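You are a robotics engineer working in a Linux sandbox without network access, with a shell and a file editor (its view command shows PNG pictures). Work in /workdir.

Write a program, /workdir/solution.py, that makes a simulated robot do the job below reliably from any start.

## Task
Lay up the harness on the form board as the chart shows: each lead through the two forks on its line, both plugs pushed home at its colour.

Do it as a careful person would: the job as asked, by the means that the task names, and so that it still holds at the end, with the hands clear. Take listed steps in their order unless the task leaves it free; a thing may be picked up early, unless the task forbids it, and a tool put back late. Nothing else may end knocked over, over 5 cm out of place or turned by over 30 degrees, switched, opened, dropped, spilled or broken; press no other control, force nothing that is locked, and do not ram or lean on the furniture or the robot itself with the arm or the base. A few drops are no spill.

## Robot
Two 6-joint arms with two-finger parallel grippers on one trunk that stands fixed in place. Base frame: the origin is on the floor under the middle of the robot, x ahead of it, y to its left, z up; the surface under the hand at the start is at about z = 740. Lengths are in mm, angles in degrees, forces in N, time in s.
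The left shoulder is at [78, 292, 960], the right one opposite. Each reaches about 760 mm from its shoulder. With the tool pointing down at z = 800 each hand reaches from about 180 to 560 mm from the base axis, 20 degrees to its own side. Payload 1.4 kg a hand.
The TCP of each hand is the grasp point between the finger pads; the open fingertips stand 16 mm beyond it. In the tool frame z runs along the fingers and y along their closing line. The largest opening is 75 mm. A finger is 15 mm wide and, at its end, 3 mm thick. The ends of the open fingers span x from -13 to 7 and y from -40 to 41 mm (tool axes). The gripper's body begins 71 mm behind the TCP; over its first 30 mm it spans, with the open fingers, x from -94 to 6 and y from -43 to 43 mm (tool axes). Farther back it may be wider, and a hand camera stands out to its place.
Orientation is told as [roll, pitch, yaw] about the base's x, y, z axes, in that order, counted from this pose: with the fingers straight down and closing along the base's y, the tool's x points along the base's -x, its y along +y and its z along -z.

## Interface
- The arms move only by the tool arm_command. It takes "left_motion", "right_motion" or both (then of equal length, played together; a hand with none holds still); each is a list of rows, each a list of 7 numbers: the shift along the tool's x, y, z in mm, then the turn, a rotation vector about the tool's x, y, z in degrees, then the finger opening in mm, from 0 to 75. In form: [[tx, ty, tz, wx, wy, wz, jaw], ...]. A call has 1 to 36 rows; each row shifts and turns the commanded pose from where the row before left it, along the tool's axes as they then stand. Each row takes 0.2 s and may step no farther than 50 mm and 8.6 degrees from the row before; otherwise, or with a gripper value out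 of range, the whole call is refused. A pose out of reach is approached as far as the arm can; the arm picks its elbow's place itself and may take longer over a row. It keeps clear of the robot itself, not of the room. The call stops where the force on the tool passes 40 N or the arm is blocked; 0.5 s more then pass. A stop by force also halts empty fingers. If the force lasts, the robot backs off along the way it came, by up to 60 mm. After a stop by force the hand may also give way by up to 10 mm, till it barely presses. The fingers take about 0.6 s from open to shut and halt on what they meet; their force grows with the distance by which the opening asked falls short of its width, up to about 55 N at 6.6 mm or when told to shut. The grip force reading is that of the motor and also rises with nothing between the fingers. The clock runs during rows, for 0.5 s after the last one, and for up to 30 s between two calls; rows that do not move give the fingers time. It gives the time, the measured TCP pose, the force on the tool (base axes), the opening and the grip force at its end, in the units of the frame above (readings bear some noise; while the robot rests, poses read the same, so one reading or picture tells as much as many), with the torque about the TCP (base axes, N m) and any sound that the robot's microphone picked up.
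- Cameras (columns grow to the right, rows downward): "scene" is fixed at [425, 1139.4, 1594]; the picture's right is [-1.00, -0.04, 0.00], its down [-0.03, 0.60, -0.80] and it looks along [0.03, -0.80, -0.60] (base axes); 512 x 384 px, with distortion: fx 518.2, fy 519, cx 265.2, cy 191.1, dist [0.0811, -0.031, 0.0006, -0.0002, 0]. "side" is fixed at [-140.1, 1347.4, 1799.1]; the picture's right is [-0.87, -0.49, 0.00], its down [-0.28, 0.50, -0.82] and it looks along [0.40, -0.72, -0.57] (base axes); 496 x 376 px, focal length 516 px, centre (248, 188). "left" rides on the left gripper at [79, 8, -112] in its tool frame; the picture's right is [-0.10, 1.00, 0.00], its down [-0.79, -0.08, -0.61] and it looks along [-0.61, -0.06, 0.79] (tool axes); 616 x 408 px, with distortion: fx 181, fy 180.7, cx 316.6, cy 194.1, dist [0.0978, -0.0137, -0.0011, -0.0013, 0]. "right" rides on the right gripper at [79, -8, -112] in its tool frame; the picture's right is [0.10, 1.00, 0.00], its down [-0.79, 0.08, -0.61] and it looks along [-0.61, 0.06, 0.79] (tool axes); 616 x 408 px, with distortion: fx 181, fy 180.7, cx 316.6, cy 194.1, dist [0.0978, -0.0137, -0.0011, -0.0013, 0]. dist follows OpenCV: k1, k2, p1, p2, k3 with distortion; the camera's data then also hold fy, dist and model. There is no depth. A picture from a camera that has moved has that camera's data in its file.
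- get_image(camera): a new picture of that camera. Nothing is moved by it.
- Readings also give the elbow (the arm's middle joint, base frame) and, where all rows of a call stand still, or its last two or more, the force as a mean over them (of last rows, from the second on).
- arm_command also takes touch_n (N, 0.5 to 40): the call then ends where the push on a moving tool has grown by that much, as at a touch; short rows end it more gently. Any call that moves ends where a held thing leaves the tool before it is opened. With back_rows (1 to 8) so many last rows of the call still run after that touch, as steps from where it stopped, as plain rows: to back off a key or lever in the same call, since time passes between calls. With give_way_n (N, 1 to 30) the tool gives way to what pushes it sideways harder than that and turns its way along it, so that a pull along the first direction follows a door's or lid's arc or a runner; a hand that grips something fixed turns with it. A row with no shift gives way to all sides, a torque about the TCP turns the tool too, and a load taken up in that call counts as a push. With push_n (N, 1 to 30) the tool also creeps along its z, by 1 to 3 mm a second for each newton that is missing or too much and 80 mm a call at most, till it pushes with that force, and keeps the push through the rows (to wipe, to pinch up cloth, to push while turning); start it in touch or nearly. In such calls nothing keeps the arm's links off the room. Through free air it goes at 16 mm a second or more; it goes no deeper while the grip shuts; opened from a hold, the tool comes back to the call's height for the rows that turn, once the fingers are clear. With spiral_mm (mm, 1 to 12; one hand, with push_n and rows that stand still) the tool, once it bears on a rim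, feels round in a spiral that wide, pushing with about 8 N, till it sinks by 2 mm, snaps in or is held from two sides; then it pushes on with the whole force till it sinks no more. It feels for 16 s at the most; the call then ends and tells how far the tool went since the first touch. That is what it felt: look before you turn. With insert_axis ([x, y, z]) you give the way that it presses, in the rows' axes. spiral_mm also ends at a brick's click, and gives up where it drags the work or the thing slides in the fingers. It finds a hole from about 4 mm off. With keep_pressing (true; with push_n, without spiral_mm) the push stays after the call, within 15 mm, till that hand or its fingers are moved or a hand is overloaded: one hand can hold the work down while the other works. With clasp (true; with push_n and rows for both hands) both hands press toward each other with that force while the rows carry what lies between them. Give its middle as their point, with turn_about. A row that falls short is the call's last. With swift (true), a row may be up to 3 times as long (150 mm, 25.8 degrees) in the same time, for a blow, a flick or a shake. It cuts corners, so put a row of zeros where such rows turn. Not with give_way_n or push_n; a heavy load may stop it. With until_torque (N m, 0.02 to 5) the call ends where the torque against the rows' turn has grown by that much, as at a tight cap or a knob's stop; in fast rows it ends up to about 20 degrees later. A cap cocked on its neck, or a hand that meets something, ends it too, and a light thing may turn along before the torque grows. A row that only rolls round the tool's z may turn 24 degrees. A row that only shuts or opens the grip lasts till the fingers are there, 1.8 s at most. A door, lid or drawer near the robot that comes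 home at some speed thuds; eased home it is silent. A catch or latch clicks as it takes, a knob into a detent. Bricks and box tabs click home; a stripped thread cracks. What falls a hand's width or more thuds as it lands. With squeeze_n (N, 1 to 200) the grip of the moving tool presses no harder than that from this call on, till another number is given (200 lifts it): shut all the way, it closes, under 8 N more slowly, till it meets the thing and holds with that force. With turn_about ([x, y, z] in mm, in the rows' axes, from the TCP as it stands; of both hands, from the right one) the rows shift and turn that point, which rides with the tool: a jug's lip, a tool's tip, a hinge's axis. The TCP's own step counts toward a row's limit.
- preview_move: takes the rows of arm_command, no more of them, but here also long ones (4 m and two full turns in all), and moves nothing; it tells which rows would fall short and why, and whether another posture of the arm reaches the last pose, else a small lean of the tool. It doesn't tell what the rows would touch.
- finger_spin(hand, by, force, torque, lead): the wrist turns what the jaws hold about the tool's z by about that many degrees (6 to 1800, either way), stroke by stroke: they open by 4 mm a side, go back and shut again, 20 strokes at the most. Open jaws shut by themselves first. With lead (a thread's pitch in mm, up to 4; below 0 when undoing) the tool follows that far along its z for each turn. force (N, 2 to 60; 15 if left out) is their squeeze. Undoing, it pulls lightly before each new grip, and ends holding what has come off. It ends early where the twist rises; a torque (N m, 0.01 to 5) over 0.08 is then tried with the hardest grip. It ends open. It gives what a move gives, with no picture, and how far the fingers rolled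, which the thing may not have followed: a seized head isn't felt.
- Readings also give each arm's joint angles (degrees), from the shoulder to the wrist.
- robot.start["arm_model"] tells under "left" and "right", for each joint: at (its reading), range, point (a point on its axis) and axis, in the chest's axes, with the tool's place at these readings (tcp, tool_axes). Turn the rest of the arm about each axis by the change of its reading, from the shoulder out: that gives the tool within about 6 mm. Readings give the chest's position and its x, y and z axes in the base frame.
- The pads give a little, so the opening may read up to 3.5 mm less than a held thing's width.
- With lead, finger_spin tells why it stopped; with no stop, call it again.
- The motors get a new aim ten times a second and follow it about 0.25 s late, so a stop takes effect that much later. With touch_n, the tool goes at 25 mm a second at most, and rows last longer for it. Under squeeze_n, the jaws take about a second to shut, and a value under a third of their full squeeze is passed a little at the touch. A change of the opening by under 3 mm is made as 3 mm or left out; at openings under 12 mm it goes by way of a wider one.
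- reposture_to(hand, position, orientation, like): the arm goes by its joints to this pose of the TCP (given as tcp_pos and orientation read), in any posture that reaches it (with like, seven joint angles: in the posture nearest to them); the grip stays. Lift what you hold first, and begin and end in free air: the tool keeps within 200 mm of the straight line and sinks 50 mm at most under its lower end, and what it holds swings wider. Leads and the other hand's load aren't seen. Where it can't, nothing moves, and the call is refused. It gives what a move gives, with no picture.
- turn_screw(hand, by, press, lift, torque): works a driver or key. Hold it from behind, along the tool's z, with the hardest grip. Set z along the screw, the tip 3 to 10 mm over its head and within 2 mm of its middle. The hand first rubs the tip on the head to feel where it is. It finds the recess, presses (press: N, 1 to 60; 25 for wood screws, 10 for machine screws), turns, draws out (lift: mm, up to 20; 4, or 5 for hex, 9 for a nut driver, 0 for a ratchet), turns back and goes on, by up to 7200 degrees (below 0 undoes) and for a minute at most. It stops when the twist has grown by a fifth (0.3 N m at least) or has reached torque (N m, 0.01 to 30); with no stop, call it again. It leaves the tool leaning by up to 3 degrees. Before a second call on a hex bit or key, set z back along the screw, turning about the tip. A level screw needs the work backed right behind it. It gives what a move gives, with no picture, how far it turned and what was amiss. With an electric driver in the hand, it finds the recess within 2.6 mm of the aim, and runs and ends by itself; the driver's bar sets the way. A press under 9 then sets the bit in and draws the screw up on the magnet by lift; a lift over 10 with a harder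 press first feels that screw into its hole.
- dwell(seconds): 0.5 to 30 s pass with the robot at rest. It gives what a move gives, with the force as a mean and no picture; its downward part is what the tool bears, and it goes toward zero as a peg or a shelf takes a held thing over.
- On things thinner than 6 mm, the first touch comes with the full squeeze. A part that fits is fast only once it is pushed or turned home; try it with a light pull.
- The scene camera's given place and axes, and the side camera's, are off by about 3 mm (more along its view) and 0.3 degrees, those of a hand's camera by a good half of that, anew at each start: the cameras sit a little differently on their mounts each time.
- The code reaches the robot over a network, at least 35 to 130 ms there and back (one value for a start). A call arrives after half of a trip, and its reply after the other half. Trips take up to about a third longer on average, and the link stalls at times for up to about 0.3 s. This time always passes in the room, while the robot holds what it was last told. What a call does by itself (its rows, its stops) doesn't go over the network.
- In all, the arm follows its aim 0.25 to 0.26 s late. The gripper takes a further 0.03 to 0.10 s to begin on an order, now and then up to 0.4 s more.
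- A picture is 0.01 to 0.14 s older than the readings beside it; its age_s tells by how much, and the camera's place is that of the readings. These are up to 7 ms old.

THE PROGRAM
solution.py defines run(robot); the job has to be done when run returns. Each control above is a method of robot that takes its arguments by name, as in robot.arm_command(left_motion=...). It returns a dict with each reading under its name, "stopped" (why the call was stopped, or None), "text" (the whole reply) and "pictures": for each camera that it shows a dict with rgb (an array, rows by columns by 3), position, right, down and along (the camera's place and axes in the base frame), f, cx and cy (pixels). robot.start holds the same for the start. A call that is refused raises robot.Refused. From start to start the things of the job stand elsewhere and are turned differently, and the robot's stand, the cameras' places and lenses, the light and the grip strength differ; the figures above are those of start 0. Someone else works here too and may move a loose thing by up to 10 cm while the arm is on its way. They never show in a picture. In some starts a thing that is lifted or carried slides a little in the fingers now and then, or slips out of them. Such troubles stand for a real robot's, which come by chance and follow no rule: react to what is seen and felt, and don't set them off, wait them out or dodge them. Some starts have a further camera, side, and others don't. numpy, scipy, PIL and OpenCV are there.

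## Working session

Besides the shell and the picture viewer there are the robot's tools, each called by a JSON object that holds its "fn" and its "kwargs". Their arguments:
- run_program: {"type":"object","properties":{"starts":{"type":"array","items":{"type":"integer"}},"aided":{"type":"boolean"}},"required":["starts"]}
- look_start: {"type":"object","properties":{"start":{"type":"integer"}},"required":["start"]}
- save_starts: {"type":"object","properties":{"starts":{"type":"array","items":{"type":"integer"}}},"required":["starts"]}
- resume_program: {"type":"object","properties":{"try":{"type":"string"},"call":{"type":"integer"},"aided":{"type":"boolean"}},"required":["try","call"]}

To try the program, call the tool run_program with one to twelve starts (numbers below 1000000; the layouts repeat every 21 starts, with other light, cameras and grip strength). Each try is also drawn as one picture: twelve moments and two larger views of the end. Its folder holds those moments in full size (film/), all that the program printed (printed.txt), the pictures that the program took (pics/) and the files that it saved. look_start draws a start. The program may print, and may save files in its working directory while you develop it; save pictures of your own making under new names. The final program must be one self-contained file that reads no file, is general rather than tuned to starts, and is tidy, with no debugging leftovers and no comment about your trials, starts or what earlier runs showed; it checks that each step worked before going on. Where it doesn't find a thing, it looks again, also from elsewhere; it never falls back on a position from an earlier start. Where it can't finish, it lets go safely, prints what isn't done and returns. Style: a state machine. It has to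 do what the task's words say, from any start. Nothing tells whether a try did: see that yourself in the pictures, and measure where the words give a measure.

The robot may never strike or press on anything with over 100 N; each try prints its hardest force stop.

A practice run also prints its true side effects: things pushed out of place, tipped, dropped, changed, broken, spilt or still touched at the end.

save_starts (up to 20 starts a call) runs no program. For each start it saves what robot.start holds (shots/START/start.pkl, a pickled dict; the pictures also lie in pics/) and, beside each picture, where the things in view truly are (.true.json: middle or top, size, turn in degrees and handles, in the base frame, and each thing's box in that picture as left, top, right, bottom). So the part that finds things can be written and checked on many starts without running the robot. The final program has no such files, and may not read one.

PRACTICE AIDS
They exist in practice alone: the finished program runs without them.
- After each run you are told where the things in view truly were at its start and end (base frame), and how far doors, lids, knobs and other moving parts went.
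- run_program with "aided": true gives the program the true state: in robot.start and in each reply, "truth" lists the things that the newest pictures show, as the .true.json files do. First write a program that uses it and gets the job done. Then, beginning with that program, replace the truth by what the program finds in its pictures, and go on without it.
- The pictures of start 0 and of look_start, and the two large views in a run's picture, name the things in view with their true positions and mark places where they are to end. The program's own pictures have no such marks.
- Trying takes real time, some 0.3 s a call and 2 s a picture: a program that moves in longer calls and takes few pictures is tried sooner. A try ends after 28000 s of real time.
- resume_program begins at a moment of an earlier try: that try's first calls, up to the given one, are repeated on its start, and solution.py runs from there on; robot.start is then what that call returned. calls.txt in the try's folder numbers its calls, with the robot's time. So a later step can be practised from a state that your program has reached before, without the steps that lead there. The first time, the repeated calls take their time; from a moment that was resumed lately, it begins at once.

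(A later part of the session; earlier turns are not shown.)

```bash
cd /workdir; cat src/c_view.py
```

```text
# ---------------------------------------------------------------- pictures

def sample(image, points):
    """Bilinear values of an image at pixel positions of any shape (..., 2)."""
    flat = np.asarray(points, np.float32).reshape(-1, 2)
    count = len(flat)
    grid = np.resize(flat, (count // 1000 + 1, 1000, 2)) if count else np.zeros((1, 1, 2), np.float32)
    values = cv2.remap(image, grid, None, cv2.INTER_LINEAR, borderMode=cv2.BORDER_REPLICATE)
    return values.reshape(-1, *image.shape[2:])[:count].reshape(*np.shape(points)[:-1], *image.shape[2:])


def best_peaks(response, offsets, floor, spread):
    """For each row the strongest peak near offset 0: its offset, and whether there is one."""
    mid, before, after = response[:, 1:-1], response[:, :-2], response[:, 2:]
    worth = np.where((mid >= before) & (mid > after) & (mid > np.reshape(floor, (-1, 1))), mid, 0)
    worth = worth * np.exp(-0.5 * (offsets[1:-1] / spread) ** 2)
    i, rows = worth.argmax(1), np.arange(len(worth))
    b, m, a = before[rows, i], mid[rows, i], after[rows, i]
    fine = 0.5 * (b - a) / np.minimum(b - 2 * m + a, -1e-9)
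    return offsets[i + 1] + np.clip(fine, -1, 1) * (offsets[1] - offsets[0]), worth[rows, i] > 0


def robust_step(residuals, state, centre, weights, scale):
    """One Gauss-Newton step on residuals(state), drawn towards centre; gives the new state and its covariance."""
    r = residuals(state)
    jac = np.stack([(residuals(state + 0.01 * e) - r) / 0.01 for e in np.eye(len(state))], 1)
    w = 4 / (1 + (r / scale) ** 2) ** 2
    covariance = np.linalg.inv(jac.T @ (jac * w[:, None]) + np.diag(weights))
    return state - covariance @ (jac.T @ (w * r) + weights * (state - centre)), covariance


class View:
    """A picture with its camera. The camera's pose (x right, y down, z along) is refined against the board."""

    def __init__(self, picture, white=None):
        u, _, vt = np.linalg.svd(np.array([picture["right"], picture["down"], picture["along"]], float).T)
        self.camera = pose(picture["position"], u @ vt)
        self.focal = np.array([picture["f"], picture.get("fy", picture["f"])], float)
        self.centre = np.array([picture["cx"], picture["cy"]], float)
        self.dist = np.asarray(picture.get("dist", np.zeros(5)), float)
        rgb = np.asarray(picture["rgb"], np.float32)
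        self.size = np.array(rgb.shape[1::-1])
        if white is None:
            least = rgb.min(2)
            white = np.median(rgb[least >= np.percentile(least, 97)], 0)
        self.white = white
        self.raw, self.rgb = rgb, rgb / np.asarray(white, np.float32)
        r, g, b = self.rgb.transpose(2, 0, 1)
        self.maps = {"red": np.maximum(0, r - g - 0.25 * np.maximum(g - b, 0)) / 0.6,
                     "green": np.maximum(0, g - r - 0.4 * np.maximum(b - g, 0)) / 0.35,
                     "blue": np.maximum(0, b - g - 0.08) / 0.4,
                     "yellow": np.maximum(0, np.minimum(r, g) - b) / 0.65,
                     "white": self.rgb.min(2), "grey": self.rgb.mean(2)}
        self.blocked, self.fingers = np.zeros(rgb.shape[:2], bool), np.zeros(rgb.shape[:2], np.float32)
        self.purities = {}

    def purity(self, colour):
        """From 0 to 1, how surely each pixel has a lead's colour, be it lit or shaded."""
        if colour not in self.purities:
            r, g, b = self.rgb.transpose(2, 0, 1)
            lead, low, high = {"red": (r - np.maximum(g, b) - 2 * np.maximum(g - b - 0.05, 0), 0.2, 0.45),
                               "green": (g - np.maximum(r, b), 0.1, 0.3),
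                               "blue": (b - np.maximum(r, g), 0.27, 0.42),
                               "yellow": (np.minimum(r, g) - b - np.abs(r - 1.1 * g), 0.15, 0.4)}[colour]
            self.purities[colour] = np.clip((lead / (self.rgb.max(2) + 0.06) - low) / (high - low), 0, 1)
        return self.purities[colour]

    def project(self, points, camera=None):
        camera = self.camera if camera is None else camera
        q = (np.asarray(points, float) - camera[:3, 3]) @ camera[:3, :3]
        depth = np.maximum(q[..., 2], 1e-3)
        x, y = np.clip(q[..., 0] / depth, -3, 3), np.clip(q[..., 1] / depth, -3, 3)
        k1, k2, p1, p2, k3 = self.dist
        r2 = x * x + y * y
        radial = 1 + r2 * (k1 + r2 * (k2 + r2 * k3))
        uv = np.stack([x * radial + 2 * p1 * x * y + p2 * (r2 + 2 * x * x),
                       y * radial + p1 * (r2 + 2 * y * y) + 2 * p2 * x * y], -1) * self.focal + self.centre
        corner = np.sum((self.size / 2 / self.focal) ** 2)
        return np.where(((q[..., 2] < 5) | (r2 > 1.2 * corner))[..., None], -1e3, uv)

    def rays(self, pixels):
        matrix = np.array([[self.focal[0], 0, self.centre[0]], [0, self.focal[1], self.centre[1]], [0, 0, 1]])
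        xy = cv2.undistortPoints(np.asarray(pixels, float).reshape(-1, 1, 2), matrix, self.dist)[:, 0]
        return np.c_[xy, np.ones(len(xy))] @ self.camera[:3, :3].T

    def open_at(self, pixels, border=3):
        """Whether pixels lie in the picture and clear of the robot."""
        inside = np.all((pixels > border) & (pixels < self.size - 1 - border), -1)
        u, v = np.moveaxis(np.clip(np.round(pixels), 0, self.size - 1).astype(int), -1, 0)
        return inside & ~self.blocked[v, u]

    def block_gripper(self):
        """Marks the hand's own dark fingers and body in a hand camera's picture."""
        zone = np.zeros(self.blocked.shape, np.uint8)
        outline = np.array([(-62, -32), (62, -32), (168, 70), (100, 215), (-100, 215), (-168, 70)])
        cv2.fillPoly(zone, [np.round(outline * self.focal / 181 + self.centre).astype(np.int32)], 1)
        smooth = cv2.blur(self.rgb, (3, 3))
        dark = (smooth.max(2) < 0.36) & (np.ptp(smooth, axis=2) < 0.06)
        self.fingers = cv2.morphologyEx(zone & dark, cv2.MORPH_OPEN, np.ones((3, 3), np.uint8)).astype(np.float32)
        self.blocked = cv2.dilate(self.fingers.astype(np.uint8), np.ones((5, 5), np.uint8)) > 0

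    # ---- the board

    def match_board(self, camera, span):
        """Looks across each visible mark for its line or edge. The camera is given in the board's frame."""
        uv = self.project(MARK_POINT, camera)
        along = unit(self.project(MARK_POINT + MARK_ALONG, camera) - uv)
        normal = along[:, ::-1] * (-1, 1)
        scale = np.sum((self.project(MARK_POINT + MARK_SIDE, camera) - uv) * normal, 1)
        normal, scale = normal * np.sign(scale)[:, None], np.abs(scale)
        sight = camera[:3, 3] - MARK_POINT
        use = self.open_at(uv) & (scale > 0.12) & (scale < 20)
        use &= ~ray_hits_boxes(MARK_POINT, sight, HOUSINGS + [[1.0], [-1.0]], 1)
        use &= ~((MARK_KIND == "hole") & ((sight[:, 1] * MARK_POINT[:, 1] > 0) | (scale < 0.7)))
        use &= ~((MARK_KIND == "foot") & (scale < 0.6))
        index = np.flatnonzero(use)
        offsets = np.arange(-span - 4, span + 4.01, 0.5)
        points = uv[index, None] + offsets[:, None] * normal[index, None]
        profiles = np.zeros(points.shape[:2], np.float32)
        for colour in set(MARK_COLOUR[index]):
            rows = MARK_COLOUR[index] == colour
            profiles[rows] = sample(self.maps[colour], points[rows])
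        is_line = MARK_KIND[index] == "line"
        inner = offsets[7:-7]
        sigma = np.where(is_line, np.clip(1.3 * scale[index], 0.75, 3), 1.0)[:, None, None]
        s = (offsets[None, None] - inner[None, :, None]) / sigma
        kernel = np.where(is_line[:, None, None], 0.2 * (1 - s * s), 0.5 * s) * np.exp(-0.5 * s * s) / sigma
        response = np.einsum("nij,nj->ni", kernel - kernel.mean(2, keepdims=True), profiles)
        floor = np.where(is_line, 0.035, np.where(np.isin(MARK_KIND[index], ("hole", "foot")), 0.1, 0.22))
        found, ok = best_peaks(response, inner, floor, 0.8 * span)
        return index[ok], (uv[index] + found[:, None] * normal[index])[ok], normal[index][ok], len(index)

    def coarse_turn(self, frame, mount, extent):
        """The turn of the camera's carrier that lays the board's coloured marks best on their colours."""
        coloured = np.isin(MARK_COLOUR, COLOURS)
        points = (MARK_POINT + 3 * MARK_SIDE * (MARK_KIND == "label")[:, None])[coloured]
        layer = np.array([COLOURS.index(c) for c in MARK_COLOUR[coloured]])
        distance = np.stack([cv2.distanceTransform((self.maps[c] < 0.35).astype(np.uint8), cv2.DIST_L2, 3)
                             for c in COLOURS])
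        best = np.zeros(3)
        for stride, count in ((2.0, int(np.ceil(extent / 2))), (1.0, 1)):
            near = np.exp(-0.5 * (np.minimum(distance, 99) / (2.5 * stride)) ** 2)
            scores = []
            for cell in itertools.product(range(-count, count + 1), repeat=3):
                angles = best + stride * np.array(cell)
                uv = self.project(points, nudged(frame, np.r_[0, 0, 0, angles]) @ mount)
                seen = self.open_at(uv, 0)
                u, v = np.round(uv[seen]).astype(int).T
                scores.append((near[layer[seen], v, u].sum() + 0.5 * np.sum(~seen) - 0.05 * angles @ angles, *angles))
            best = np.array(max(scores)[1:])
        return best

    def fit_board(self, frame, mount, spread, start=np.zeros(6), spans=(9, 7, 5, 3, 2.5, 2.5)):
        """Refines frame (in the board's frame), which carries the camera at mount.

        Gives the step found, its covariance, and the counts of marks that fit and that should show."""
        state, weights = np.array(start, float), 1 / np.asarray(spread, float) ** 2
        covariance, fitting, shown = np.diag(1 / weights), 0, 0
        for span in spans:
            index, found, normal, shown = self.match_board(nudged(frame, state) @ mount, span)
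            if len(index) < 12:
                return state, covariance, 0, shown

            def residuals(x):
                return np.sum((self.project(MARK_POINT[index], nudged(frame, x) @ mount) - found) * normal, 1)

            for _ in range(3):
                state, covariance = robust_step(residuals, state, 0, weights, span / 2.5)
            fitting = int(np.sum(np.abs(residuals(state)) < 0.7))
        return state, covariance, fitting, shown

    # ---- plugs

    def plug_edges(self, plug, board):
        """Points (plug frame) on the plug's visible edges, their pixels, normals there, and which are creases.

        A normal points out of the outline, or across a crease towards the shaded face."""
        eye, up = apply(inv(plug), self.camera[:3, 3]), plug[2, :3]
        tip = NOSE_TIP + TIP_HALF[1] * np.sign(eye[2]) * Z
        edges = [(tip + t * X, X, Y, 0 * Y, 0, True) for t in np.linspace(-TIP_HALF[0], TIP_HALF[0], 8)]
        for (low, high), rounding, ways in zip(PLUG_BOXES, (BODY_ROUNDING, NOSE_ROUNDING), ((0, 1, 2), (1,))):
            middle, half = (low + high) / 2, (high - low) / 2
            for k, si, sj in itertools.product(ways, (-1, 1), (-1, 1)):
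                ni, nj, way = si * np.eye(3)[k - 1], sj * np.eye(3)[k - 2], np.eye(3)[k]
                edge = middle + (ni + nj) * half
                facings = np.array([ni, nj]) @ unit(eye - edge)
                inner = facings.min() > 0.2 and abs((ni - nj) @ up) > 0.5
                if inner or facings[0] * facings[1] < 0:
                    outward = (ni - nj) * np.sign((nj - ni) @ up) if inner else ni + nj
                    edges += [(edge + t * way, way, outward, ni + nj, rounding, inner)
                              for t in np.linspace(1.5 - half[k], half[k] - 1.5, int(half[k] * 0.7) + 1)]
        points, along, outward, corner, rounding, crease = map(np.array, zip(*edges))
        across = unit(np.cross(along, eye - points))
        across *= np.sign(np.sum(across * outward, 1))[:, None]
        free = ~ray_hits_boxes(points + 1.5 * unit(eye - points), eye - points, PLUG_BOXES)
        for gap in (0.5, 2.0):
            free &= crease | ~ray_hits_boxes(eye, points + gap * across - eye, PLUG_BOXES)
        points = points + rounding[:, None] * np.where(crease[:, None], -0.3 * corner, across - corner)
        on_board = apply(inv(board) @ plug, points)
        free &= ~ray_hits_boxes(on_board, apply(inv(board), self.camera[:3, 3]) - on_board, HOUSINGS + [[-1.5], [1.5]], 1)
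        uv = self.project(apply(plug, points))
        normal = unit(self.project(apply(plug, points + along)) - uv)[:, ::-1] * (-1, 1)
        normal *= np.sign(np.sum((self.project(apply(plug, points + across)) - uv) * normal, 1))[:, None]
        free &= np.all((uv > 3) & (uv < self.size - 4), 1)
        for side in (-1.5, 1.5):
            free &= sample(self.fingers, uv + side * normal) < 0.5 + (side > 0)
        return points[free], uv[free], normal[free], crease[free]

    def match_plug(self, plug, board, colour, span):
        """Looks across the plug's outline for the edge of its colour, and across its creases for a step of shade."""
        points, uv, normal, crease = self.plug_edges(plug, board)
        uv = uv + 0.7 * normal * ~crease[:, None]
        offsets = np.arange(-span - 3, span + 3.01, 0.5)
        lines = uv[:, None] + offsets[:, None] * normal[:, None]
        pure = sample(self.purity(colour), lines)
        s = offsets[None] - offsets[5:-5, None]
        falling = (-0.5 * s * np.exp(-0.5 * s * s)).T
        shading = np.log(sample(self.rgb, lines).max(2) + 0.1) @ (-s * np.exp(-s * s)).T
        shading *= pure @ np.abs(falling) > np.where(points[:, 1:2] < NOSE_TIP[1], 1.3, 0.7)
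        response = np.where(crease[:, None], 3 * shading, pure @ falling)
        found, ok = best_peaks(response, offsets[5:-5], 0.35, 0.8 * span)
        edge = uv + found[:, None] * normal
        close = np.arange(-2.5, 2.51, 0.25)
        for _ in range(3):
            colours = sample(self.rgb, edge[:, None] + close[:, None] * normal[:, None])
            own, other = colours[:, :3].mean(1), colours[:, -3:].mean(1)
            share = np.einsum("nij,nj->ni", colours - other[:, None], own - other) / (norm(own - other)[:, None] ** 2 + 1e-6)
            edge += (np.clip((np.clip(share, -0.1, 1.1).mean(1) - 0.5) * 5.25, -1, 1) * ~crease)[:, None] * normal
        ok &= ~crease | (span < 5)
        return points[ok], edge[ok], normal[ok], ~crease[ok], np.sum(~crease)

    def fit_plug(self, board, colour, guess, spread, pivot=np.zeros(3), spans=(8, 6, 4, 3, 2.5, 2.5)):
        """Refines a plug's pose by its edges, within spread along and about its own axes through pivot.

        Gives the pose and the share of the outline that fits."""
        def moved(x):
            return guess @ nudged(pose(pivot), x[:6]) @ pose(-pivot)

        state, weights, share = np.zeros(7), 1 / np.r_[spread, 0.6] ** 2, 0.0
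        for span in spans:
            points, found, normal, outline, shown = self.match_plug(moved(state), board, colour, span)
            if np.sum(outline) < 8:
                return guess, 0.0

            def residuals(x):
                return np.sum((self.project(apply(moved(x), points)) - found) * normal, 1) + x[6] * outline

            for _ in range(3):
                state, _ = robust_step(residuals, state, 0, weights, span / 2.2)
            share = np.sum(np.abs(residuals(state)[outline]) < 0.8) / max(shown, 20)
        return moved(state), share


def fingertips(views, mount, opening):
    """The point between the open fingers' tips (tool frame), or None unless both have shown against the board."""
    brightest, view, pixels, zoom = np.max([v.maps["grey"] for v in views], 0), views[0], [], 4
    window = np.stack(np.meshgrid(np.arange(-12 * zoom, 12 * zoom), np.arange(-8 * zoom, 12 * zoom)), -1) / zoom
    for side in (-1, 1):
        grid = view.project([FINGER_EDGE, side * (opening / 2 + 1.5), FINGERTIP], mount) + window
        patch = sample(brightest, grid)
        ground = np.median(patch[:8 * zoom])
        finger = patch < (ground + patch.min()) / 2
        top = len(finger) - np.argmax(finger[::-1].sum(1) < 2 * zoom)
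        tip = finger[top:top + 3 * zoom]
        if ground < 0.6 or len(tip) < 3 * zoom or np.ptp(np.nonzero(tip)[1]) > 8 * zoom:
            return None
        pixels.append(grid[top:top + 3 * zoom][tip].mean(0))
    rays = view.rays(pixels) @ view.camera[:3, :3] @ mount[:3, :3].T
    lengths = np.linalg.lstsq(np.c_[-rays[0], rays[1]], (opening + 1.5) * Y, rcond=None)[0]
    return mount[:3, 3] + lengths @ rays / 2
```

```bash
cd /workdir; cat src/d_arm.py src/e_plan.py
```

```text
# ---------------------------------------------------------------- the arms

CAMERA_MOUNT = {"left": pose((79.2, 8.1, -112.3), turn((-28.46, -31.37, 91.75))),
                "right": pose((78.6, -8.0, -112.5), turn((-30.59, -27.72, 81.12)))}
# Where fingertips() puts the tips when a camera sits exactly on its mount.
TIPS_SEEN = np.array([6.5, 0.0, 9.0])
# N m for a radian, and the share of a joint's give that its motor doesn't read.
JOINT_STIFFNESS = np.array([73.0, 73.0, 73.0, 9.5, 9.5, 9.5])
JOINT_FLEX = np.array([0.1, 0.1, 0.1, 0.055, 0.055, 0.055])
# How far friction lets each joint trail its command, in degrees.
JOINT_PLAY = np.array([0.16, 0.75, 0.36, 0.25, 0.33, 0.25])


class PoseError:
    """Gaussian-process estimate of the step from a hand's read pose to its true one, learnt from board sightings."""

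    def __init__(self, chain):
        self.chain, self.sightings, self.weights = chain, [], None

    def describe(self, read, moment):
        q = self.chain.solve(read)[0]
        jac = self.chain.jacobian(q)
        basis = np.zeros((6, 21))
        basis[3:, :6] = 2.0 * jac[3:]
        basis[:, 6:12] = 0.3 * jac
        basis[:3, 12:15], basis[3:, 15:18] = 8.0 * np.eye(3), 0.4 * np.eye(3)
        basis[:3, 18:] = 1.5 * read[:3, :3]
        place = np.r_[read[:3, 3], 150 * read[:3, 0], 250 * read[:3, 2]]
        return basis, place, moment

    @staticmethod
    def kernel(first, second):
        (basis_a, place_a, time_a), (basis_b, place_b, time_b) = (map(np.array, zip(*s)) for s in (first, second))
        far = norm(place_a[:, None] - place_b[None])
        smooth = np.exp(-0.5 * (far / 250) ** 2)
        local = np.exp(-far / 60 - np.abs(time_a[:, None] - time_b[None]) / 12)
        return (basis_a.reshape(-1, 21) @ basis_b.reshape(-1, 21).T
                + np.kron(smooth, np.diag([4, 4, 4, 0.5, 0.5, 0.5])) + np.kron(local, np.diag([1, 1, 1, 0.1, 0.1, 0.1])))

    def add(self, read, moment, step, covariance):
        self.sightings.append((self.describe(read, moment), step, covariance))
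        if len(self.sightings) > 36:
            places = np.array([s[0][1] for s in self.sightings])
            gaps = norm(places[:, None] - places[None]) + 1e6 * np.tri(len(places))
            del self.sightings[int(gaps[:-6].min(1).argmin())]
        self.known = [s[0] for s in self.sightings]
        gram = self.kernel(self.known, self.known)
        for i, (_, _, noise) in enumerate(self.sightings):
            gram[6 * i:6 * i + 6, 6 * i:6 * i + 6] += noise + 1e-4 * np.eye(6)
        self.inverse = np.linalg.inv(gram)
        self.weights = self.inverse @ np.concatenate([s[1] for s in self.sightings])

    def predict(self, read, moment, with_spread=False):
        here = [self.describe(read, moment)]
        if self.weights is None:
            step, covariance = np.zeros(6), self.kernel(here, here)
        else:
            link = self.kernel(here, self.known)
            step = link @ self.weights
            covariance = self.kernel(here, here) - link @ self.inverse @ link.T if with_spread else None
        return (step, np.sqrt(np.abs(np.diag(covariance)))) if with_spread else step


class Arm:
    """One arm: what it reads, what it was last told, and where its tool truly is."""

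    def __init__(self, side, start):
        joints = start["arm_model"][side]["point"]
        base = np.array(start["chest position"]) + [joints[0][0], joints[0][1], joints[1][2]]
        self.side, self.mount, self.outward = side, CAMERA_MOUNT[side], Y if side == "left" else -Y
        self.chain = Chain(base, 1 if side == "right" else -1)
        self.error = PoseError(self.chain)
        self.take(start)
        self.command, self.jaw = self.read, WIDEST
        self.sag, self.sense = np.zeros(6), np.zeros(6)

    def take(self, reply):
        angles = Rotation.from_euler("xyz", reply[self.side + "_orientation"], degrees=True)
        self.read = pose(reply[self.side + "_tcp_pos"], angles.as_matrix() @ DOWN)
        self.q = np.delete(reply[self.side + "_joint angles"], 2)
        self.force = np.array(reply[self.side + "_contact_force"])  # trace
        self.width, self.time = reply[self.side + "_gripper_width"], reply["time"]

    @property
    def tool(self):
        return nudged(self.read, self.error.predict(self.read, self.time))

    def as_read(self, tool):
        """The pose that the arm reads when its tool truly stands at the given one."""
        return nudged(tool, -self.error.predict(tool, self.time))

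    @property
    def aim(self):
        """The commanded joint angles."""
        return self.chain.solve(self.command)[0]

    def command_for(self, angles):
        low, high = (JOINT_RANGE + [0.7, -0.7]).T
        return self.chain.forward(np.clip(angles, np.maximum(low, [-360, -360, FOREARM_ANGLE + 12, -360, 0, -360]), high))

    def path(self, start, goal, count):
        """Joint angles from one read pose to another: along a straight line, or directly where that is out of reach."""
        step, shares = step_between(start, goal), np.arange(1, count + 1) / count
        q0, q1 = self.chain.solve(start)[0], self.chain.solve(goal)[0]
        poses = [nudged(start, step * share) for share in shares]
        angles = [self.chain.solve(p)[0] for p in poses]
        if np.abs(np.diff([q0] + angles, axis=0)).max() < 20 and all(self.chain.margin(p) > 1 for p in poses):
            return angles
        return [q0 + (q1 - q0) * share for share in shares]

    def course(self, angles):
        """Commands that take the joints through rows of angles, each joint led by its sag and its play."""
        commands, before = [], self.q
        for q in angles:
            moving = np.abs(q - before) > 0.15
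            self.sense, before = np.where(moving, np.sign(q - before), self.sense), np.where(moving, q, before)
            commands.append(self.command_for(q + self.sag + JOINT_PLAY * self.sense))
        return commands

    def yield_to(self, force, point):
        """How far the soft joints give (degrees) when a point of the tool presses with a force."""
        lever = self.chain.jacobian(self.q, apply(self.read, point))[:3] / np.radians(1) / 1000
        return np.degrees(lever.T @ force / JOINT_STIFFNESS)

    def joint_step(self, step, point):
        """The change of the joints that moves a point of the tool by a small step; the sticky shoulder rests."""
        weights = np.array([1, 1, 1, 0.6, 0.6, 0.6])
        jac = self.chain.jacobian(self.q, apply(self.read, point)) * weights[:, None]
        return np.linalg.solve(jac.T @ jac + np.diag([0.02, 1e4, 0.05, 0.02, 0.02, 0.02]), jac.T @ (weights * step))


class Rig:
    """The robot's two arms and its cameras."""

    def __init__(self, robot):
        self.robot = robot
        self.arms = [Arm(side, robot.start) for side in ("left", "right")]
        self.board, self.heard = None, []
        self.fixed = {name: None for name in ("scene", "side") if name in robot.start["pictures"]}

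    def play(self, paths):
        """Sends each arm its list of commanded poses; tells whether all rows ran.

        After a stop, the robot goes on from where it has come to rest."""
        length = max(len(p) for p in paths.values())
        stages = [{arm: arm.command for arm in paths}]
        for i in range(length):
            before = stages[-1]
            steps = {arm: step_between(before[arm], path[min(i, len(path) - 1)]) for arm, path in paths.items()}
            count = int(max(max(norm(s[:3]) / 48, norm(s[3:]) / 8.4) for s in steps.values())) + 1
            stages += [{arm: nudged(before[arm], steps[arm] * (k + 1) / count) for arm in paths} for k in range(count)]
        self.heard = []
        for first in range(1, len(stages), 36):
            motions = {}
            for arm in paths:
                rows = motions[arm.side + "_motion"] = []
                for stage in stages[first:first + 36]:
                    step = inv(arm.command) @ stage[arm]
                    rows.append([*step[:3, 3].tolist(), *turn_of(step[:3, :3]).tolist(), float(arm.jaw)])
                    arm.command = stage[arm]
            if not self.send(**motions):
                self.send(**{arm.side + "_motion": [[0, 0, 0, 0, 0, 0, float(arm.jaw)]] * 4 for arm in paths})
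                for arm in paths:
                    arm.command, arm.sag = arm.read, np.zeros(6)
                return False
        return True

    def send(self, **motions):
        reply = self.robot.arm_command(**motions)
        self.heard.append(reply.get("heard"))
        for arm in self.arms:
            arm.take(reply)
        return not reply["stopped"] and "out of reach" not in reply["text"]

    def move(self, *stages, stride=30.0, touching=False):
        """Takes the tools through stages, each a true pose for one arm or both; in free air, notes how they sag."""
        places = {arm: arm.read for stage in stages for arm in stage}
        angles = {arm: [] for arm in places}
        for stage in stages:
            goals = {**places, **{arm: arm.as_read(tool) for arm, tool in stage.items()}}
            steps = [step_between(places[arm], goals[arm]) for arm in places]
            count = int(max(max(norm(s[:3]), 4.5 * norm(s[3:])) for s in steps) / stride) + 1
            for arm in places:
                angles[arm] += arm.path(places[arm], goals[arm], count)
            places = goals
        done = self.play({arm: arm.course(rows + rows[-1:]) for arm, rows in angles.items()})
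        if done and not touching:
            for arm in places:
                excess = arm.aim - arm.q - JOINT_PLAY * arm.sense - arm.sag
                arm.sag = np.clip(arm.sag + excess * (0.5 if np.abs(excess).max() < 1 else 1), -6, 6)
        return done

    def travel(self, arm, tool):
        """Brings an empty hand over the fittings to a pose."""
        def raised(t):
            return shifted(t, max(0, self.board[2, 3] + 100 - t[2, 3]) * Z)

        near = norm((tool - arm.tool)[:2, 3]) < 25
        stages = [{arm: tool}] if near else [{arm: raised(arm.tool)}, {arm: raised(tool)}, {arm: tool}]
        return self.move(*stages, stride=20 if near else 40)

    def shift_joints(self, arm, *changes):
        """Turns the joints by small angles in turn, taking up the play of those that change their way."""
        aim, commands = arm.aim, []
        for change in changes:
            sense = np.where(np.abs(change) > 0.07, np.sign(change), arm.sense)
            change, arm.sense = change + 0.85 * JOINT_PLAY * (sense - arm.sense), sense
            rows = max(2, int(np.abs(change).max() / 3) + 1)
            commands += [arm.command_for(aim + change * min(1, (i + 1) / rows)) for i in range(rows + 1)]
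            aim = aim + change
        return self.play({arm: commands})

    def set_jaws(self, openings, rows=4):
        for arm, opening in openings.items():
            arm.jaw = opening
        return self.play({arm: [arm.command] * rows for arm in openings})

    def picture(self, camera):
        return View(self.robot.get_image(camera=camera)["pictures"][camera])

    def overview(self, name):
        """A picture from a fixed camera, placed as the board has shown it to stand."""
        view = self.picture(name)
        if self.fixed[name] is not None:
            view.camera = self.fixed[name]
        return view

    def shoot(self, arm):
        """A picture from a hand at rest, with the pose and the time that the arm read then."""
        for _ in range(4):
            view, before = self.picture(arm.side), arm.read
            view.read = arm.read = view.camera @ inv(CAMERA_MOUNT[arm.side])
            if norm((arm.read - before)[:3, 3]) < 1.5:
                break
            trace("moving", None, (arm.read - before)[:3, 3])
        view.time = arm.time
        view.block_gripper()
        return view

    def place(self, arm, view, loaded=False):
        """Sets a hand's picture right by the board, where that shows; an unloaded arm learns its error from it."""
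        step, spread = arm.error.predict(view.read, view.time, True)
        spread = 2 * spread + [1, 1, 1, 0.3, 0.3, 0.3]
        if loaded:
            flex = arm.chain.jacobian(arm.q) @ (JOINT_FLEX * (arm.q - arm.aim))
            step, spread = step + flex, spread + 0.3 * np.abs(flex)
        frame = inv(self.board) @ nudged(view.read, step)

        def starts():
            if spread[3:].max() < 2.5:
                yield np.zeros(6)
            yield np.r_[0, 0, 0, view.coarse_turn(frame, arm.mount, np.clip(1.5 * spread[3:].max(), 2, 8))]
            yield from (np.r_[shift, 0, 0, 0] for shift in (5 * Y, -5 * Y, 5 * X, -5 * X))

        fits = []
        for start in starts():
            fits.append(view.fit_board(frame, arm.mount, spread, start))
            if fits[-1][2] > 0.7 * fits[-1][3]:
                break
        state, covariance, fitting, shown = max(fits, key=lambda fit: fit[2] - 0.3 * fit[3])
        view.placed = fitting >= 25 and fitting > 0.5 * shown
        view.doubt = np.sqrt(covariance[2, 2]) if view.placed else spread[2] / 2
        view.counts = fitting, shown  # trace
        view.tool = self.board @ nudged(frame, state) if view.placed else nudged(view.read, step)
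        if view.placed and not loaded:
            arm.error.add(view.read, view.time, step_between(view.read, view.tool), covariance)
        view.camera = view.tool @ arm.mount
        return view

    def look(self, arm, loaded=False):
        return self.place(arm, self.shoot(arm), loaded)

    def park(self, *arms):
        """Takes empty hands out of the way, each to its own side."""
        for arm in arms:
            self.travel(arm, pose(np.array([400, 0, 930]) + 300 * arm.outward, turn(-90 * arm.outward[1] * Z) @ DOWN))


# ---------------------------------------------------------------- grips, reach and clearance

BOOT_WIDTH, FORK_HEIGHT = 7.0, 55.0
OBSTACLES = np.vstack([HOUSINGS, [[(-BOARD_HALF[0], -BOARD_HALF[1], -40), (BOARD_HALF[0], BOARD_HALF[1], 0)]],
                       [[(x - 21, y - 5, 0), (x + 21, y + 5, FORK_HEIGHT)] for x, y in FORKS]])


def hand_spheres(opening):
    """Centres (tool frame) and radii that outline the fingers, the gripper's body, its camera and its motor."""
    spheres = []
    for z in (16, 11, 5, -3, -12, -22, -33, -44, -55, -66):
        thickness = np.interp(-z, (-16, 12, 41, 66), (3, 8.5, 21, 28))
        for x, y in itertools.product(np.linspace(z - 22, FINGER_EDGE, 2 + (16 - z) // 12), (1, 0, -1)):
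            spheres.append((x, y * (opening / 2 + thickness), z, 0))
    spheres += [(x, y, -79, 8) for x in np.linspace(-86, -2, 6) for y in np.linspace(-37, 37, 5)]
    spheres += [(86, 0, -120, 38), (35, 0, -135, 25), (-44, 0, -125, 42)]
    spheres = np.array(spheres, float)
    return spheres[:, :3], spheres[:, 3]


HAND_CENTRES, HAND_RADII = hand_spheres(14)


def boot_grip(roll, tilt):
    """The tool's pose in the plug's frame: fingers shut on the round boot, their straight edge behind the body."""
    lean = np.radians([abs(roll), tilt])
    rotation = turn(roll * Y) @ turn(-tilt * X) @ np.array([[0, 1, 0], [1, 0, 0], [0, 0, -1.0]])
    beyond = (BODY_HALF[2] - 1 - (BOOT_WIDTH / 2 + 3) * np.sin(lean[0])) / np.cos(lean[0]) - 6 * abs(np.sin(lean[1]))
    edge = np.array([0, -BODY_HALF[1] - (BODY_HALF[2] if tilt > 0 else beyond) * abs(np.tan(lean[1])), 0])
    return pose(edge - rotation @ [FINGER_EDGE, 0, FINGERTIP - max(beyond, 3.5)], rotation)


def clearance(chain, board, tool):
    """How far the hand and wrist keep from the board's fittings and the table; the fingertips may come closer."""
    joints = chain.frames(chain.solve(tool)[0])[0]
    centres = apply(inv(board), np.vstack([apply(tool, HAND_CENTRES), joints[3:5], (joints[2] + 2 * joints[3]) / 3]))
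    gaps = np.maximum(OBSTACLES[:, 0] - centres[:, None], centres[:, None] - OBSTACLES[:, 1])
    distance = norm(np.maximum(gaps, 0)) + np.minimum(gaps.max(2), 0)
    lying = centres[:, 2] + BOARD_THICKNESS
    tips = np.r_[HAND_CENTRES[:, 2] > 0, False, False, False]
    on_board = gaps[:, len(HOUSINGS), :2].max(1) < -4
    distance[tips & on_board, len(HOUSINGS)] += 8
    lying[tips] += 8
    return float(np.min(np.minimum(distance.min(1), lying) - np.r_[HAND_RADII, 50, 45, 40]))


def room(arm, board, tool):
    """How comfortably an arm stands at a pose: below 0 where it can't reach or would touch something."""
    reach = arm.chain.margin(arm.as_read(tool)) - 3
    return reach if reach < 0 else min(reach, 4 * (clearance(arm.chain, board, tool) - 1.5))


def plan_grip(arm, board, plug, stops=()):
    """The easiest grip on a lying plug that also serves at the stops (plug poses): its cost and the grip, or None."""
    best, plug = None, shifted(plug, (board[2, 3] + rest_height(apply(inv(board), plug[:3, 3])) + BODY_HALF[2] - plug[2, 3]) * Z)
    rolls, tilts = range(-65, 66, 5), (0, 10, -10) if stops else range(-30, 31, 10)
    if stops:
        serving = [abs(r) for r in rolls if all(room(arm, board, stop @ boot_grip(r, 0)) > 6 for stop in stops)]
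        rolls = [r for r in rolls if abs(r) <= max(20, min(serving, default=40))]
    for cost, roll, tilt in sorted((abs(r) + max(0, abs(r) - 30) + 1.5 * abs(t), r, t) for r in rolls for t in tilts):
        if best and cost >= best[0]:
            break
        grip, rooms = boot_grip(roll, tilt), []
        for place in (plug, shifted(plug, 50 * Z), *stops):
            rooms.append(room(arm, board, place @ grip))
            if rooms[-1] < 0:
                break
        cost += 1.5 * max(0, 10 - min(rooms)) + max(0, 15 - min(rooms[2:], default=15))
        if min(rooms) >= 0 and (not best or cost < best[0]):
            best = cost, grip
    return best


def facing(position, way):
    """A level plug's pose with its nose pointing that way."""
    return pose(position, turn(np.degrees(np.arctan2(-way[0], way[1])) * Z))


def socket_poses(colour):
    """Poses (board frame) of a lead's two plugs when they are home."""
    a, _, b, _ = LINES[colour]
    return (facing([a[0], a[1] - BODY_HALF[1], HOLE_HEIGHT], Y), facing([b[0], b[1] + BODY_HALF[1], HOLE_HEIGHT], -Y))


def laying_poses(colour):
    """Poses (board frame) of a lead's plugs that let it sag into both its forks."""
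    first, second = (np.r_[FORKS[i], 0] for i in (0, LINES[colour][1]))
    inward = 4 * np.sign(second[0]) * X
    way = unit(second - first - 2 * inward)
    a = first + inward - 95 * way
    return facing(a + 42 * Z, -way), facing(a + (LEAD_LENGTH[colour] - 10) * way + 52 * Z, way)
```

```bash
cd /workdir; cat src/f_find.py src/g_end.py
```

```text
# ---------------------------------------------------------------- finding the board and the plugs

TABLE_HEIGHT = 740.0


def plan_grid(x_range, y_range, z, cell):
    xs, ys = np.arange(*x_range, cell), np.arange(*y_range, cell)
    return np.stack(np.broadcast_arrays(xs[:, None], ys[None], z), -1).astype(float)


def find_board(view):
    """The board's pose as a view shows it; None where it doesn't show."""
    cell, half = 4.0, (65, 95)
    grid = plan_grid((100, 1000), (-800, 800), TABLE_HEIGHT + BOARD_THICKNESS, cell)
    pixels = view.project(grid)
    plan = np.where(view.open_at(pixels), np.minimum(sample(view.maps["white"], pixels), 0.8), 0.3).astype(np.float32)
    local = plan_grid(*[(-h * cell, (h + 0.5) * cell) for h in half], 0, cell)
    guesses = []
    for yaw in range(-24, 25, 3):
        beyond = (np.abs(local @ turn(yaw * Z))[..., :2] - BOARD_HALF).max(-1)
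        inside, outside = (beyond < 0) & (beyond > -30), (beyond > 0) & (beyond < 24)
        pattern = (inside / inside.sum() - outside / outside.sum()).astype(np.float32)
        scores = cv2.matchTemplate(plan, pattern, cv2.TM_CCORR)
        for i, j in np.argwhere(scores >= cv2.dilate(scores, np.ones((9, 9), np.uint8))):
            guesses.append((scores[i, j], pose(grid[i + half[0], j + half[1]], turn(yaw * Z))))
    best, board = 0.4, None
    for _, guess in sorted(guesses, key=lambda g: -g[0])[:6]:
        for along in (0, -25, 25, -50, 50, -75, 75):
            start = guess @ pose(along * Y)
            state, _, fitting, shown = view.fit_board(np.eye(4), inv(start) @ view.camera, (12, 12, 5, 0.3, 0.3, 2),
                                                      spans=(5, 4, 3, 2.5, 2))
            if fitting >= 100 and fitting > best * shown:
                best, board = fitting / shown, start @ inv(nudged(np.eye(4), state))
        if best > 0.5:
            break
    trace("board", None, round(best, 2))
    return board


def rest_height(points):
    """Height of the surface (board frame) under points: the board or the table."""
    return np.where(np.all(np.abs(points[..., :2]) < BOARD_HALF, -1), 0.0, -BOARD_THICKNESS)


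def plug_probes():
    """Points in a lying plug's frame that should show its colour, and points around it that should not."""
    inside = [(x, y, z) for x in (-7, 0, 7) for y in (-11, -4, 4, 11) for z in (-3, 6)]
    inside += [(x, y, 1) for x in (-4, 4) for y in (17, 23)] * 3 + [(0, y, -3) for y in (-28, -34, -40)]
    outside = [(x, y, 0) for x in (-17, 17) for y in (-12, -4, 4, 12)] + [(x, 32, 0) for x in (-6, 0, 6)]
    outside += [(x, y, 0) for x in (-1, 1) for x, y in ((13 * x, 23), (9 * x, -21), (9 * x, -27))] + [(0, -19, 0)] * 2
    return np.array(inside, float), np.array(outside, float)


PROBES_INSIDE, PROBES_OUTSIDE = plug_probes()


def find_plugs(view, board, colour):
    """Plugs of a colour that lie on the table or the board: pairs of a worth up to 1 and a pose, best first."""
    cell = 2.5
    grid = plan_grid((-230, 380), (-700, 700), 0, cell)
    grid[..., 2] = rest_height(grid) + BODY_HALF[2]
    pixels = view.project(apply(board, grid))
    plan = sample(view.purity(colour), pixels) * view.open_at(pixels, 1)
    bulk, around = cv2.blur(plan, (7, 7)), cv2.blur(plan, (33, 33))
    peaks = (bulk > 0.5) & (around < 0.45) & (bulk + 1e-3 >= cv2.dilate(bulk, np.ones((9, 9), np.uint8)))
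    count, _, _, middles = cv2.connectedComponentsWithStats(cv2.dilate(peaks.astype(np.uint8), np.ones((3, 3), np.uint8)))
    eye, found = apply(inv(board), view.camera[:3, 3]), []
    turns = np.array([turn(yaw * Z) for yaw in range(0, 360, 10)])
    shifts = plan_grid((-12, 13), (-12, 13), 0, 3).reshape(-1, 3)
    ring = 42 * turns[::2, :, 0] - BODY_HALF[2] * Z
    for j, i in np.round(middles[1:count]).astype(int):
        middle = grid[i, j]
        if ray_hits_boxes(middle, (eye - middle)[None], HOUSINGS + [[2.0], [-2.0]], 1)[0]:
            continue
        on_paper = np.mean(sample(view.maps["white"], view.project(apply(board, middle + ring))) > 0.45) > 0.4
        if on_paper and np.any(np.abs(middle[:2]) > BOARD_HALF + 25):
            continue
        worth = 0
        for probes, sign in ((PROBES_INSIDE, 1), (PROBES_OUTSIDE, -1)):
            points = middle + shifts[:, None, None] + np.einsum("tij,pj->tpi", turns, probes)
            worth = worth + sign * sample(view.purity(colour), view.project(apply(board, points))).mean(-1)
        s, t = np.unravel_index(worth.argmax(), worth.shape)
        place = middle + shifts[s]
        place[2] = rest_height(place) + BODY_HALF[2]
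        found.append((float(worth[s, t]), board @ pose(place, turns[t])))
    kept = []
    for worth, plug in sorted(found, key=lambda f: -f[0]):
        if worth > 0.4 and all(norm(plug[:3, 3] - other[:3, 3]) > 30 for _, other in kept):
            kept.append((worth, plug))
    return kept


def likeliest_plugs(sightings, known, length):
    """The loose plugs of a lead that several views agree on best, beside its known plugs; None while in doubt."""
    votes = []
    for _, plug in sorted(itertools.chain(*sightings), key=lambda f: -f[0]):
        others = known + [p for _, p in votes]
        if all(norm(plug[:3, 3] - other[:3, 3]) > 30 for other in others):
            near = [max((w for w, p in found if norm(p[:3, 3] - plug[:3, 3]) < 22), default=0) for found in sightings]
            votes.append((sum(max(0, worth - 0.5) for worth in near), plug))
    choices = []
    for chosen in itertools.combinations([vote for vote in votes if vote[0] > 0.25], 2 - len(known)):
        a, b = known + [plug for _, plug in chosen]
        if norm(a[:3, 3] - b[:3, 3]) < length + 35:
            choices.append((sum(vote for vote, _ in chosen), [plug for _, plug in chosen]))
    return max(choices, key=lambda choice: choice[0])[1] if choices else None


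# ---------------------------------------------------------------- handling one plug

LOOSE, HELD, HOME = "loose", "held", "home"
# How far a plug may be off its guess, along and about its own axes.
GRIPPED_SPREAD, HELD_SPREAD = (2, 3, 0.7, 2, 3, 6), (0.5, 1.5, 0.25, 4, 1, 3)
SLID_SPREAD, SEATED_SPREAD = (1.5, 5, 1.5, 14, 10, 6), (0.5, 5, 0.3, 1.5, 0.7, 1)
WIDE_SPANS = (14, 11, 8, 6, 4, 3, 2.5, 2.5)
# How deep the nose is when it has reached the latch, and is home.
AT_LATCH, AT_HOME = 4.5, 10.3
TOUCH_FORCE, FEED_FORCES, HOME_FORCES = 2.0, (7, 9, 11, 13), (27, 31, 34)
# Sweeps of the touching nose over the socket's face: how far, how far back, and the depth that then shows it caught.
SWEEPS = ((11, -5, 0.9), (-11, 8, 0.5), (13, -9, 0.0))


class End:
    """One end of a lead with the hand that works it."""

    def __init__(self, rig, colour, index):
        self.rig, self.colour, self.index, self.arm = rig, colour, index, rig.arms[index]
        self.socket = rig.board @ socket_poses(colour)[index]
        self.mouth, self.stops = self.socket @ pose(BODY_HALF[1] * Y), (self.socket, self.before_socket(18))
        self.state, self.lying, self.hold = LOOSE, None, None
        self.square, self.misses = False, 0

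    def before_socket(self, gap):
        return self.socket @ pose([0, -NOSE_LENGTH - gap, 0])

    def tool_for(self, plug):
        return plug @ inv(self.hold)

    def eased(self, plug, most=60):
        """The tool's pose that carries the plug there, rolled about the lead no more than reach and room ask for."""
        tools = {roll: self.tool_for(plug @ pose(rotation=turn(roll * Y))) for roll in range(-most, most + 1, 5)}
        return tools[max(tools, key=lambda roll: min(room(self.arm, self.rig.board, tools[roll]), 12) - 0.1 * abs(roll))]

    @property
    def plug(self):
        return self.socket if self.state == HOME else self.arm.tool @ self.hold if self.state == HELD else self.lying

    def rest_level(self):
        board = self.rig.board
        return board[2, 3] + rest_height(apply(inv(board), self.lying[:3, 3])) + BODY_HALF[2]

    def sight(self, reach=150):
        """Finds the lying plug anew, within reach of where it was; tells whether it is there."""
        view, board = self.rig.look(self.arm), self.rig.board
        spread = (5, 5, 0.5 + 1.5 * view.doubt, 1, 1, 8)
        plug, share = view.fit_plug(board, self.colour, self.lying, spread)
        if share < 0.8:
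            guesses = [p for _, p in find_plugs(view, board, self.colour) if norm(p[:3, 3] - self.lying[:3, 3]) < reach]
            fits = [view.fit_plug(board, self.colour, p, spread) for p in guesses[:4]]
            plug, share = max(fits + [(plug, share)], key=lambda f: f[1])
        trace("sight", self, view, plug, share, view.doubt)
        plug = self.arm.tool @ inv(view.tool) @ plug
        self.lying = facing(plug[:3, 3], plug[:3, 1]) if share > 0.55 else None
        return share > 0.55

    def pick(self, grip, square):
        """Takes the plug by its boot; tells whether the hand holds it. Breaks off if the plug has moved.

        The fingers come down behind the plug's body and close up to it. Where the hand leans, the lower one slides
        along the table till it is under the boot. A square grip is one that serves for the socket."""
        rig, arm, planned = self.rig, self.arm, self.lying
        slant, outward = abs(grip[0, 2]), np.sign(grip[0, 2]) * X
        short, under, ahead, press = -9 * slant ** 2, max(0, 10 * slant - 4), 4 + VAR.get('ahead', 2) * slant, -4 - VAR.get('press', 6) * slant

        def tool(forth, out, height):
            return {arm: self.lying @ pose(forth * Y + out * outward + height * Z) @ grip}

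        arm.jaw = 17
        for height in (70, 20)[int(norm((arm.tool - tool(-7, short, 40)[arm])[:3, 3]) < 40):]:
            if not (rig.travel(arm, tool(-7, short, height)[arm]) and self.sight()):
                return False
            change = step_between(planned, self.lying)
            if norm(change[:3]) > 25 or abs(change[5]) > 12:
                return False
        for _ in range(2):
            off = step_between(arm.tool, tool(-7, short, 15)[arm])[:3] @ self.lying[:3, :3]
            if norm(off[:2]) > 2 and not rig.move(tool(-7, short, 15), stride=6):
                return False
        glide = VAR.get('glide', 2)
        if not rig.move(tool(-7, short, glide), stride=5):
            return False
        trace("low", self, step_between(tool(-7, short, glide)[arm], arm.tool)[:3] @ self.lying[:3, :3])
        rig.move(tool(ahead, short, glide), tool(ahead + VAR.get('more', 1), short, press), stride=3, touching=True)
        arm.jaw = 12.5
        rig.move(tool(ahead + VAR.get('more', 1), under, press - 4 * slant), stride=2, touching=True)
        if VAR.get('peek'):
            view = rig.look(arm, True)
            trace("shut", self, view, *view.fit_plug(rig.board, self.colour, shifted(self.lying, (apply(view.tool @ inv(grip), BOOT) - apply(self.lying, BOOT)) * (1, 1, 0)), GRIPPED_SPREAD, BOOT, WIDE_SPANS))
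        rig.set_jaws({arm: 0})
        if self.measure_grip(grip, slant) and (self.sits_square() or not square):
            self.state, self.square = HELD, square
        else:
            self.let_go()
        return self.state == HELD

    def measure_grip(self, grip, slant):
        """Finds how the plug sits in the fingers that have just shut; tells whether they hold its boot."""
        view = self.rig.look(self.arm, loaded=True)
        shift = apply(view.tool @ inv(grip), BOOT) - apply(self.lying, BOOT)
        guess = shifted(self.lying, np.r_[shift[:2], 0.5 + self.rest_level() - self.lying[2, 3]])
        spread = GRIPPED_SPREAD + np.array([0, 0, view.doubt, 4 * slant, 10 * slant, 0])
        plug, share = view.fit_plug(self.rig.board, self.colour, guess, spread, BOOT, WIDE_SPANS)
        self.hold = inv(view.tool) @ plug
        trace("shut", self, view, plug, share, self.arm.force)
        return share > 0.5 and 4 < self.arm.width < 8.5 and apply(self.hold, BOOT)[2] < FINGERTIP + 1

    def sits_square(self):
        """Whether the fingers hold the whole boot, well inside their tips."""
        boot = apply(self.hold, BOOT)
        return self.arm.width > 6.1 and boot[0] < 5.5 and boot[2] < FINGERTIP - 1.5

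    def follow(self, view):
        """Follows the plug's slipping in the fingers; tells whether it is still there."""
        guess, board = view.tool @ self.hold, self.rig.board
        plug, share = view.fit_plug(board, self.colour, guess, HELD_SPREAD, BOOT)
        if share < 0.7:
            slid, better = view.fit_plug(board, self.colour, guess, SLID_SPREAD, BOOT, WIDE_SPANS)
            if better > share + 0.15:
                plug, share = slid, better
        if share > 0.55:
            self.hold = inv(view.tool) @ plug
        self.share = share  # trace
        return share > 0.3 and self.arm.width > 1.5

    def check_hold(self):
        view = self.rig.look(self.arm)
        if not self.follow(view):
            self.state, self.lying = LOOSE, None
        trace("hold", self, view, view.tool @ self.hold, self.share)
        return self.state == HELD

    def let_go(self):
        """Opens the fingers a little and draws them up and away from the plug."""
        self.rig.set_jaws({self.arm: 16})
        tool = self.arm.tool
        clear = shifted(tool, -14 * tool[:3, 2] - 3 * tool[:3, 0] + 4 * Z)
        self.rig.move({self.arm: clear}, {self.arm: shifted(clear, 35 * Z)}, stride=12)

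    def watch(self, loaded=True):
        """Notes where the nose's tip and the boot stand from the socket's mouth, and how deep the nose is in it.

        A picture tells least along its line of sight; so the depth is read where that line meets the socket's axis."""
        view = self.rig.look(self.arm, loaded)
        self.follow(view)
        self.nose, self.boot = apply(inv(self.mouth) @ view.tool @ self.hold, [NOSE_TIP, BOOT])
        sight = self.nose - apply(inv(self.mouth), view.camera[:3, 3])
        self.unsure = unit(sight * (1, 0, 1))
        nearest = self.nose - sight * (self.nose @ self.unsure) / (sight @ self.unsure)
        self.depth = nearest[1] if norm(nearest[::2]) < 1.7 and norm(nearest - self.nose) < 10 else -np.inf
        trace("nose", self, view, view.tool @ self.hold, self.share, self.nose, max(self.depth, -9.9), self.boot, apply(self.hold, BOOT), self.arm.width)

    def seated_depth(self, view, guess=NOSE_LENGTH):
        """How deep the nose of a plug that sits in its socket is in, and the share of its outline that fits."""
        plug, share = view.fit_plug(self.rig.board, self.colour, self.before_socket(-guess), SEATED_SPREAD)
        depth = (inv(self.socket) @ plug)[1, 3] + NOSE_LENGTH
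        trace("seated", self, view, plug, share, depth)
        return depth, share

    def change(self, shift=(0, 0, 0), force=0.0, roll=0.0):
        """The change of the joints that shifts the nose (socket's axes), adds to its push and rolls it."""
        arm, axes, nose = self.arm, self.socket[:3, :3], apply(self.hold, NOSE_TIP)
        return arm.joint_step(np.r_[axes @ shift, roll * axes[:, 1]], nose) + arm.yield_to(force * axes[:, 1], nose)

    def work(self, *changes, loaded=True):
        done = self.rig.shift_joints(self.arm, *changes)
        self.watch(loaded)
        return done

    def find_mouth(self):
        """Sets the nose lightly on the socket's face and sweeps it till its chamfer catches in the mouth."""
        self.rig.move({self.arm: self.tool_for(self.before_socket(8))}, stride=6)
        self.watch(loaded=False)
        for _ in range(2):
            if norm(self.nose[::2]) > 2.5 or self.nose[1] < -9:
                self.work(self.change(-self.nose - 5 * Y), loaded=False)
        changes = [self.change(-self.nose * (1, 0, 1) - 4 * self.unsure), self.change(-self.nose[1] * Y, TOUCH_FORCE)]
        for ahead, back, caught in SWEEPS:
            trace("sweep", self)
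            if not self.work(*changes, *[self.change(ahead / 3 * self.unsure)] * 3, self.change(back * self.unsure)):
                return False
            if self.depth > caught:
                return True
            aside = self.nose * (1, 0, 1) - self.unsure * (self.nose @ self.unsure)
            changes = [self.change(-aside + np.clip(1 - self.nose[1], 1, 3) * Y)]
        return False

    def feed(self):
        """Keeps the boot in line and rolls the caught nose to and fro till it slides in up to the latch."""
        for count, more in enumerate(np.diff([TOUCH_FORCE, *FEED_FORCES])):
            if not -1 < self.depth < AT_LATCH:
                break
            roll = 5 + 2 * count
            trace("work", self)
            self.work(self.change(1.5 * Y - self.boot * (1, 0, 1), more),
                      *[self.change(roll=share * roll) for share in (1, -2, 1)])
        return self.depth >= AT_LATCH

    def push_home(self):
        """Gives the fed plug short, ever firmer pushes; tells whether it has snapped home."""
        arm = self.arm
        for force in HOME_FORCES:
            rest, push = arm.q + arm.sag + self.change(6 * Y - self.boot * (1, 0, 1)), self.change(force=1)
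            forces = [*np.arange(12, force, 5), force, force, force, *np.arange(force - 6, 2, -6), 2, 2]
            self.rig.play({arm: [arm.command_for(rest + f * push) for f in forces]})
            trace("push", self, force, self.rig.heard, self.arm.force)
            snapped = "snap" in self.rig.heard
            self.watch()
            if snapped or self.depth > AT_HOME + 1:
                return True
            if self.depth < AT_LATCH:
                break
        return False

    def withdraw(self):
        """Takes the push off the plug and draws it straight back till it is clear of the socket."""
        self.work(self.arm.q + self.arm.sag - self.arm.aim, self.change(-(max(self.nose[1], 0) + 12) * Y))
        for _ in range(8):
            if self.nose[1] > -5:
                self.work(self.change(-4 * Y, -2), *[self.change(roll=roll) for roll in (3, -6, 3)])
        return self.nose[1] <= -5

    def insert(self):
        """Takes the plug from before its socket home, or back again; tells whether it is home."""
        if self.find_mouth() and self.feed() and self.push_home():
            self.state = HOME
        else:
            self.withdraw()
        return self.state == HOME
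```

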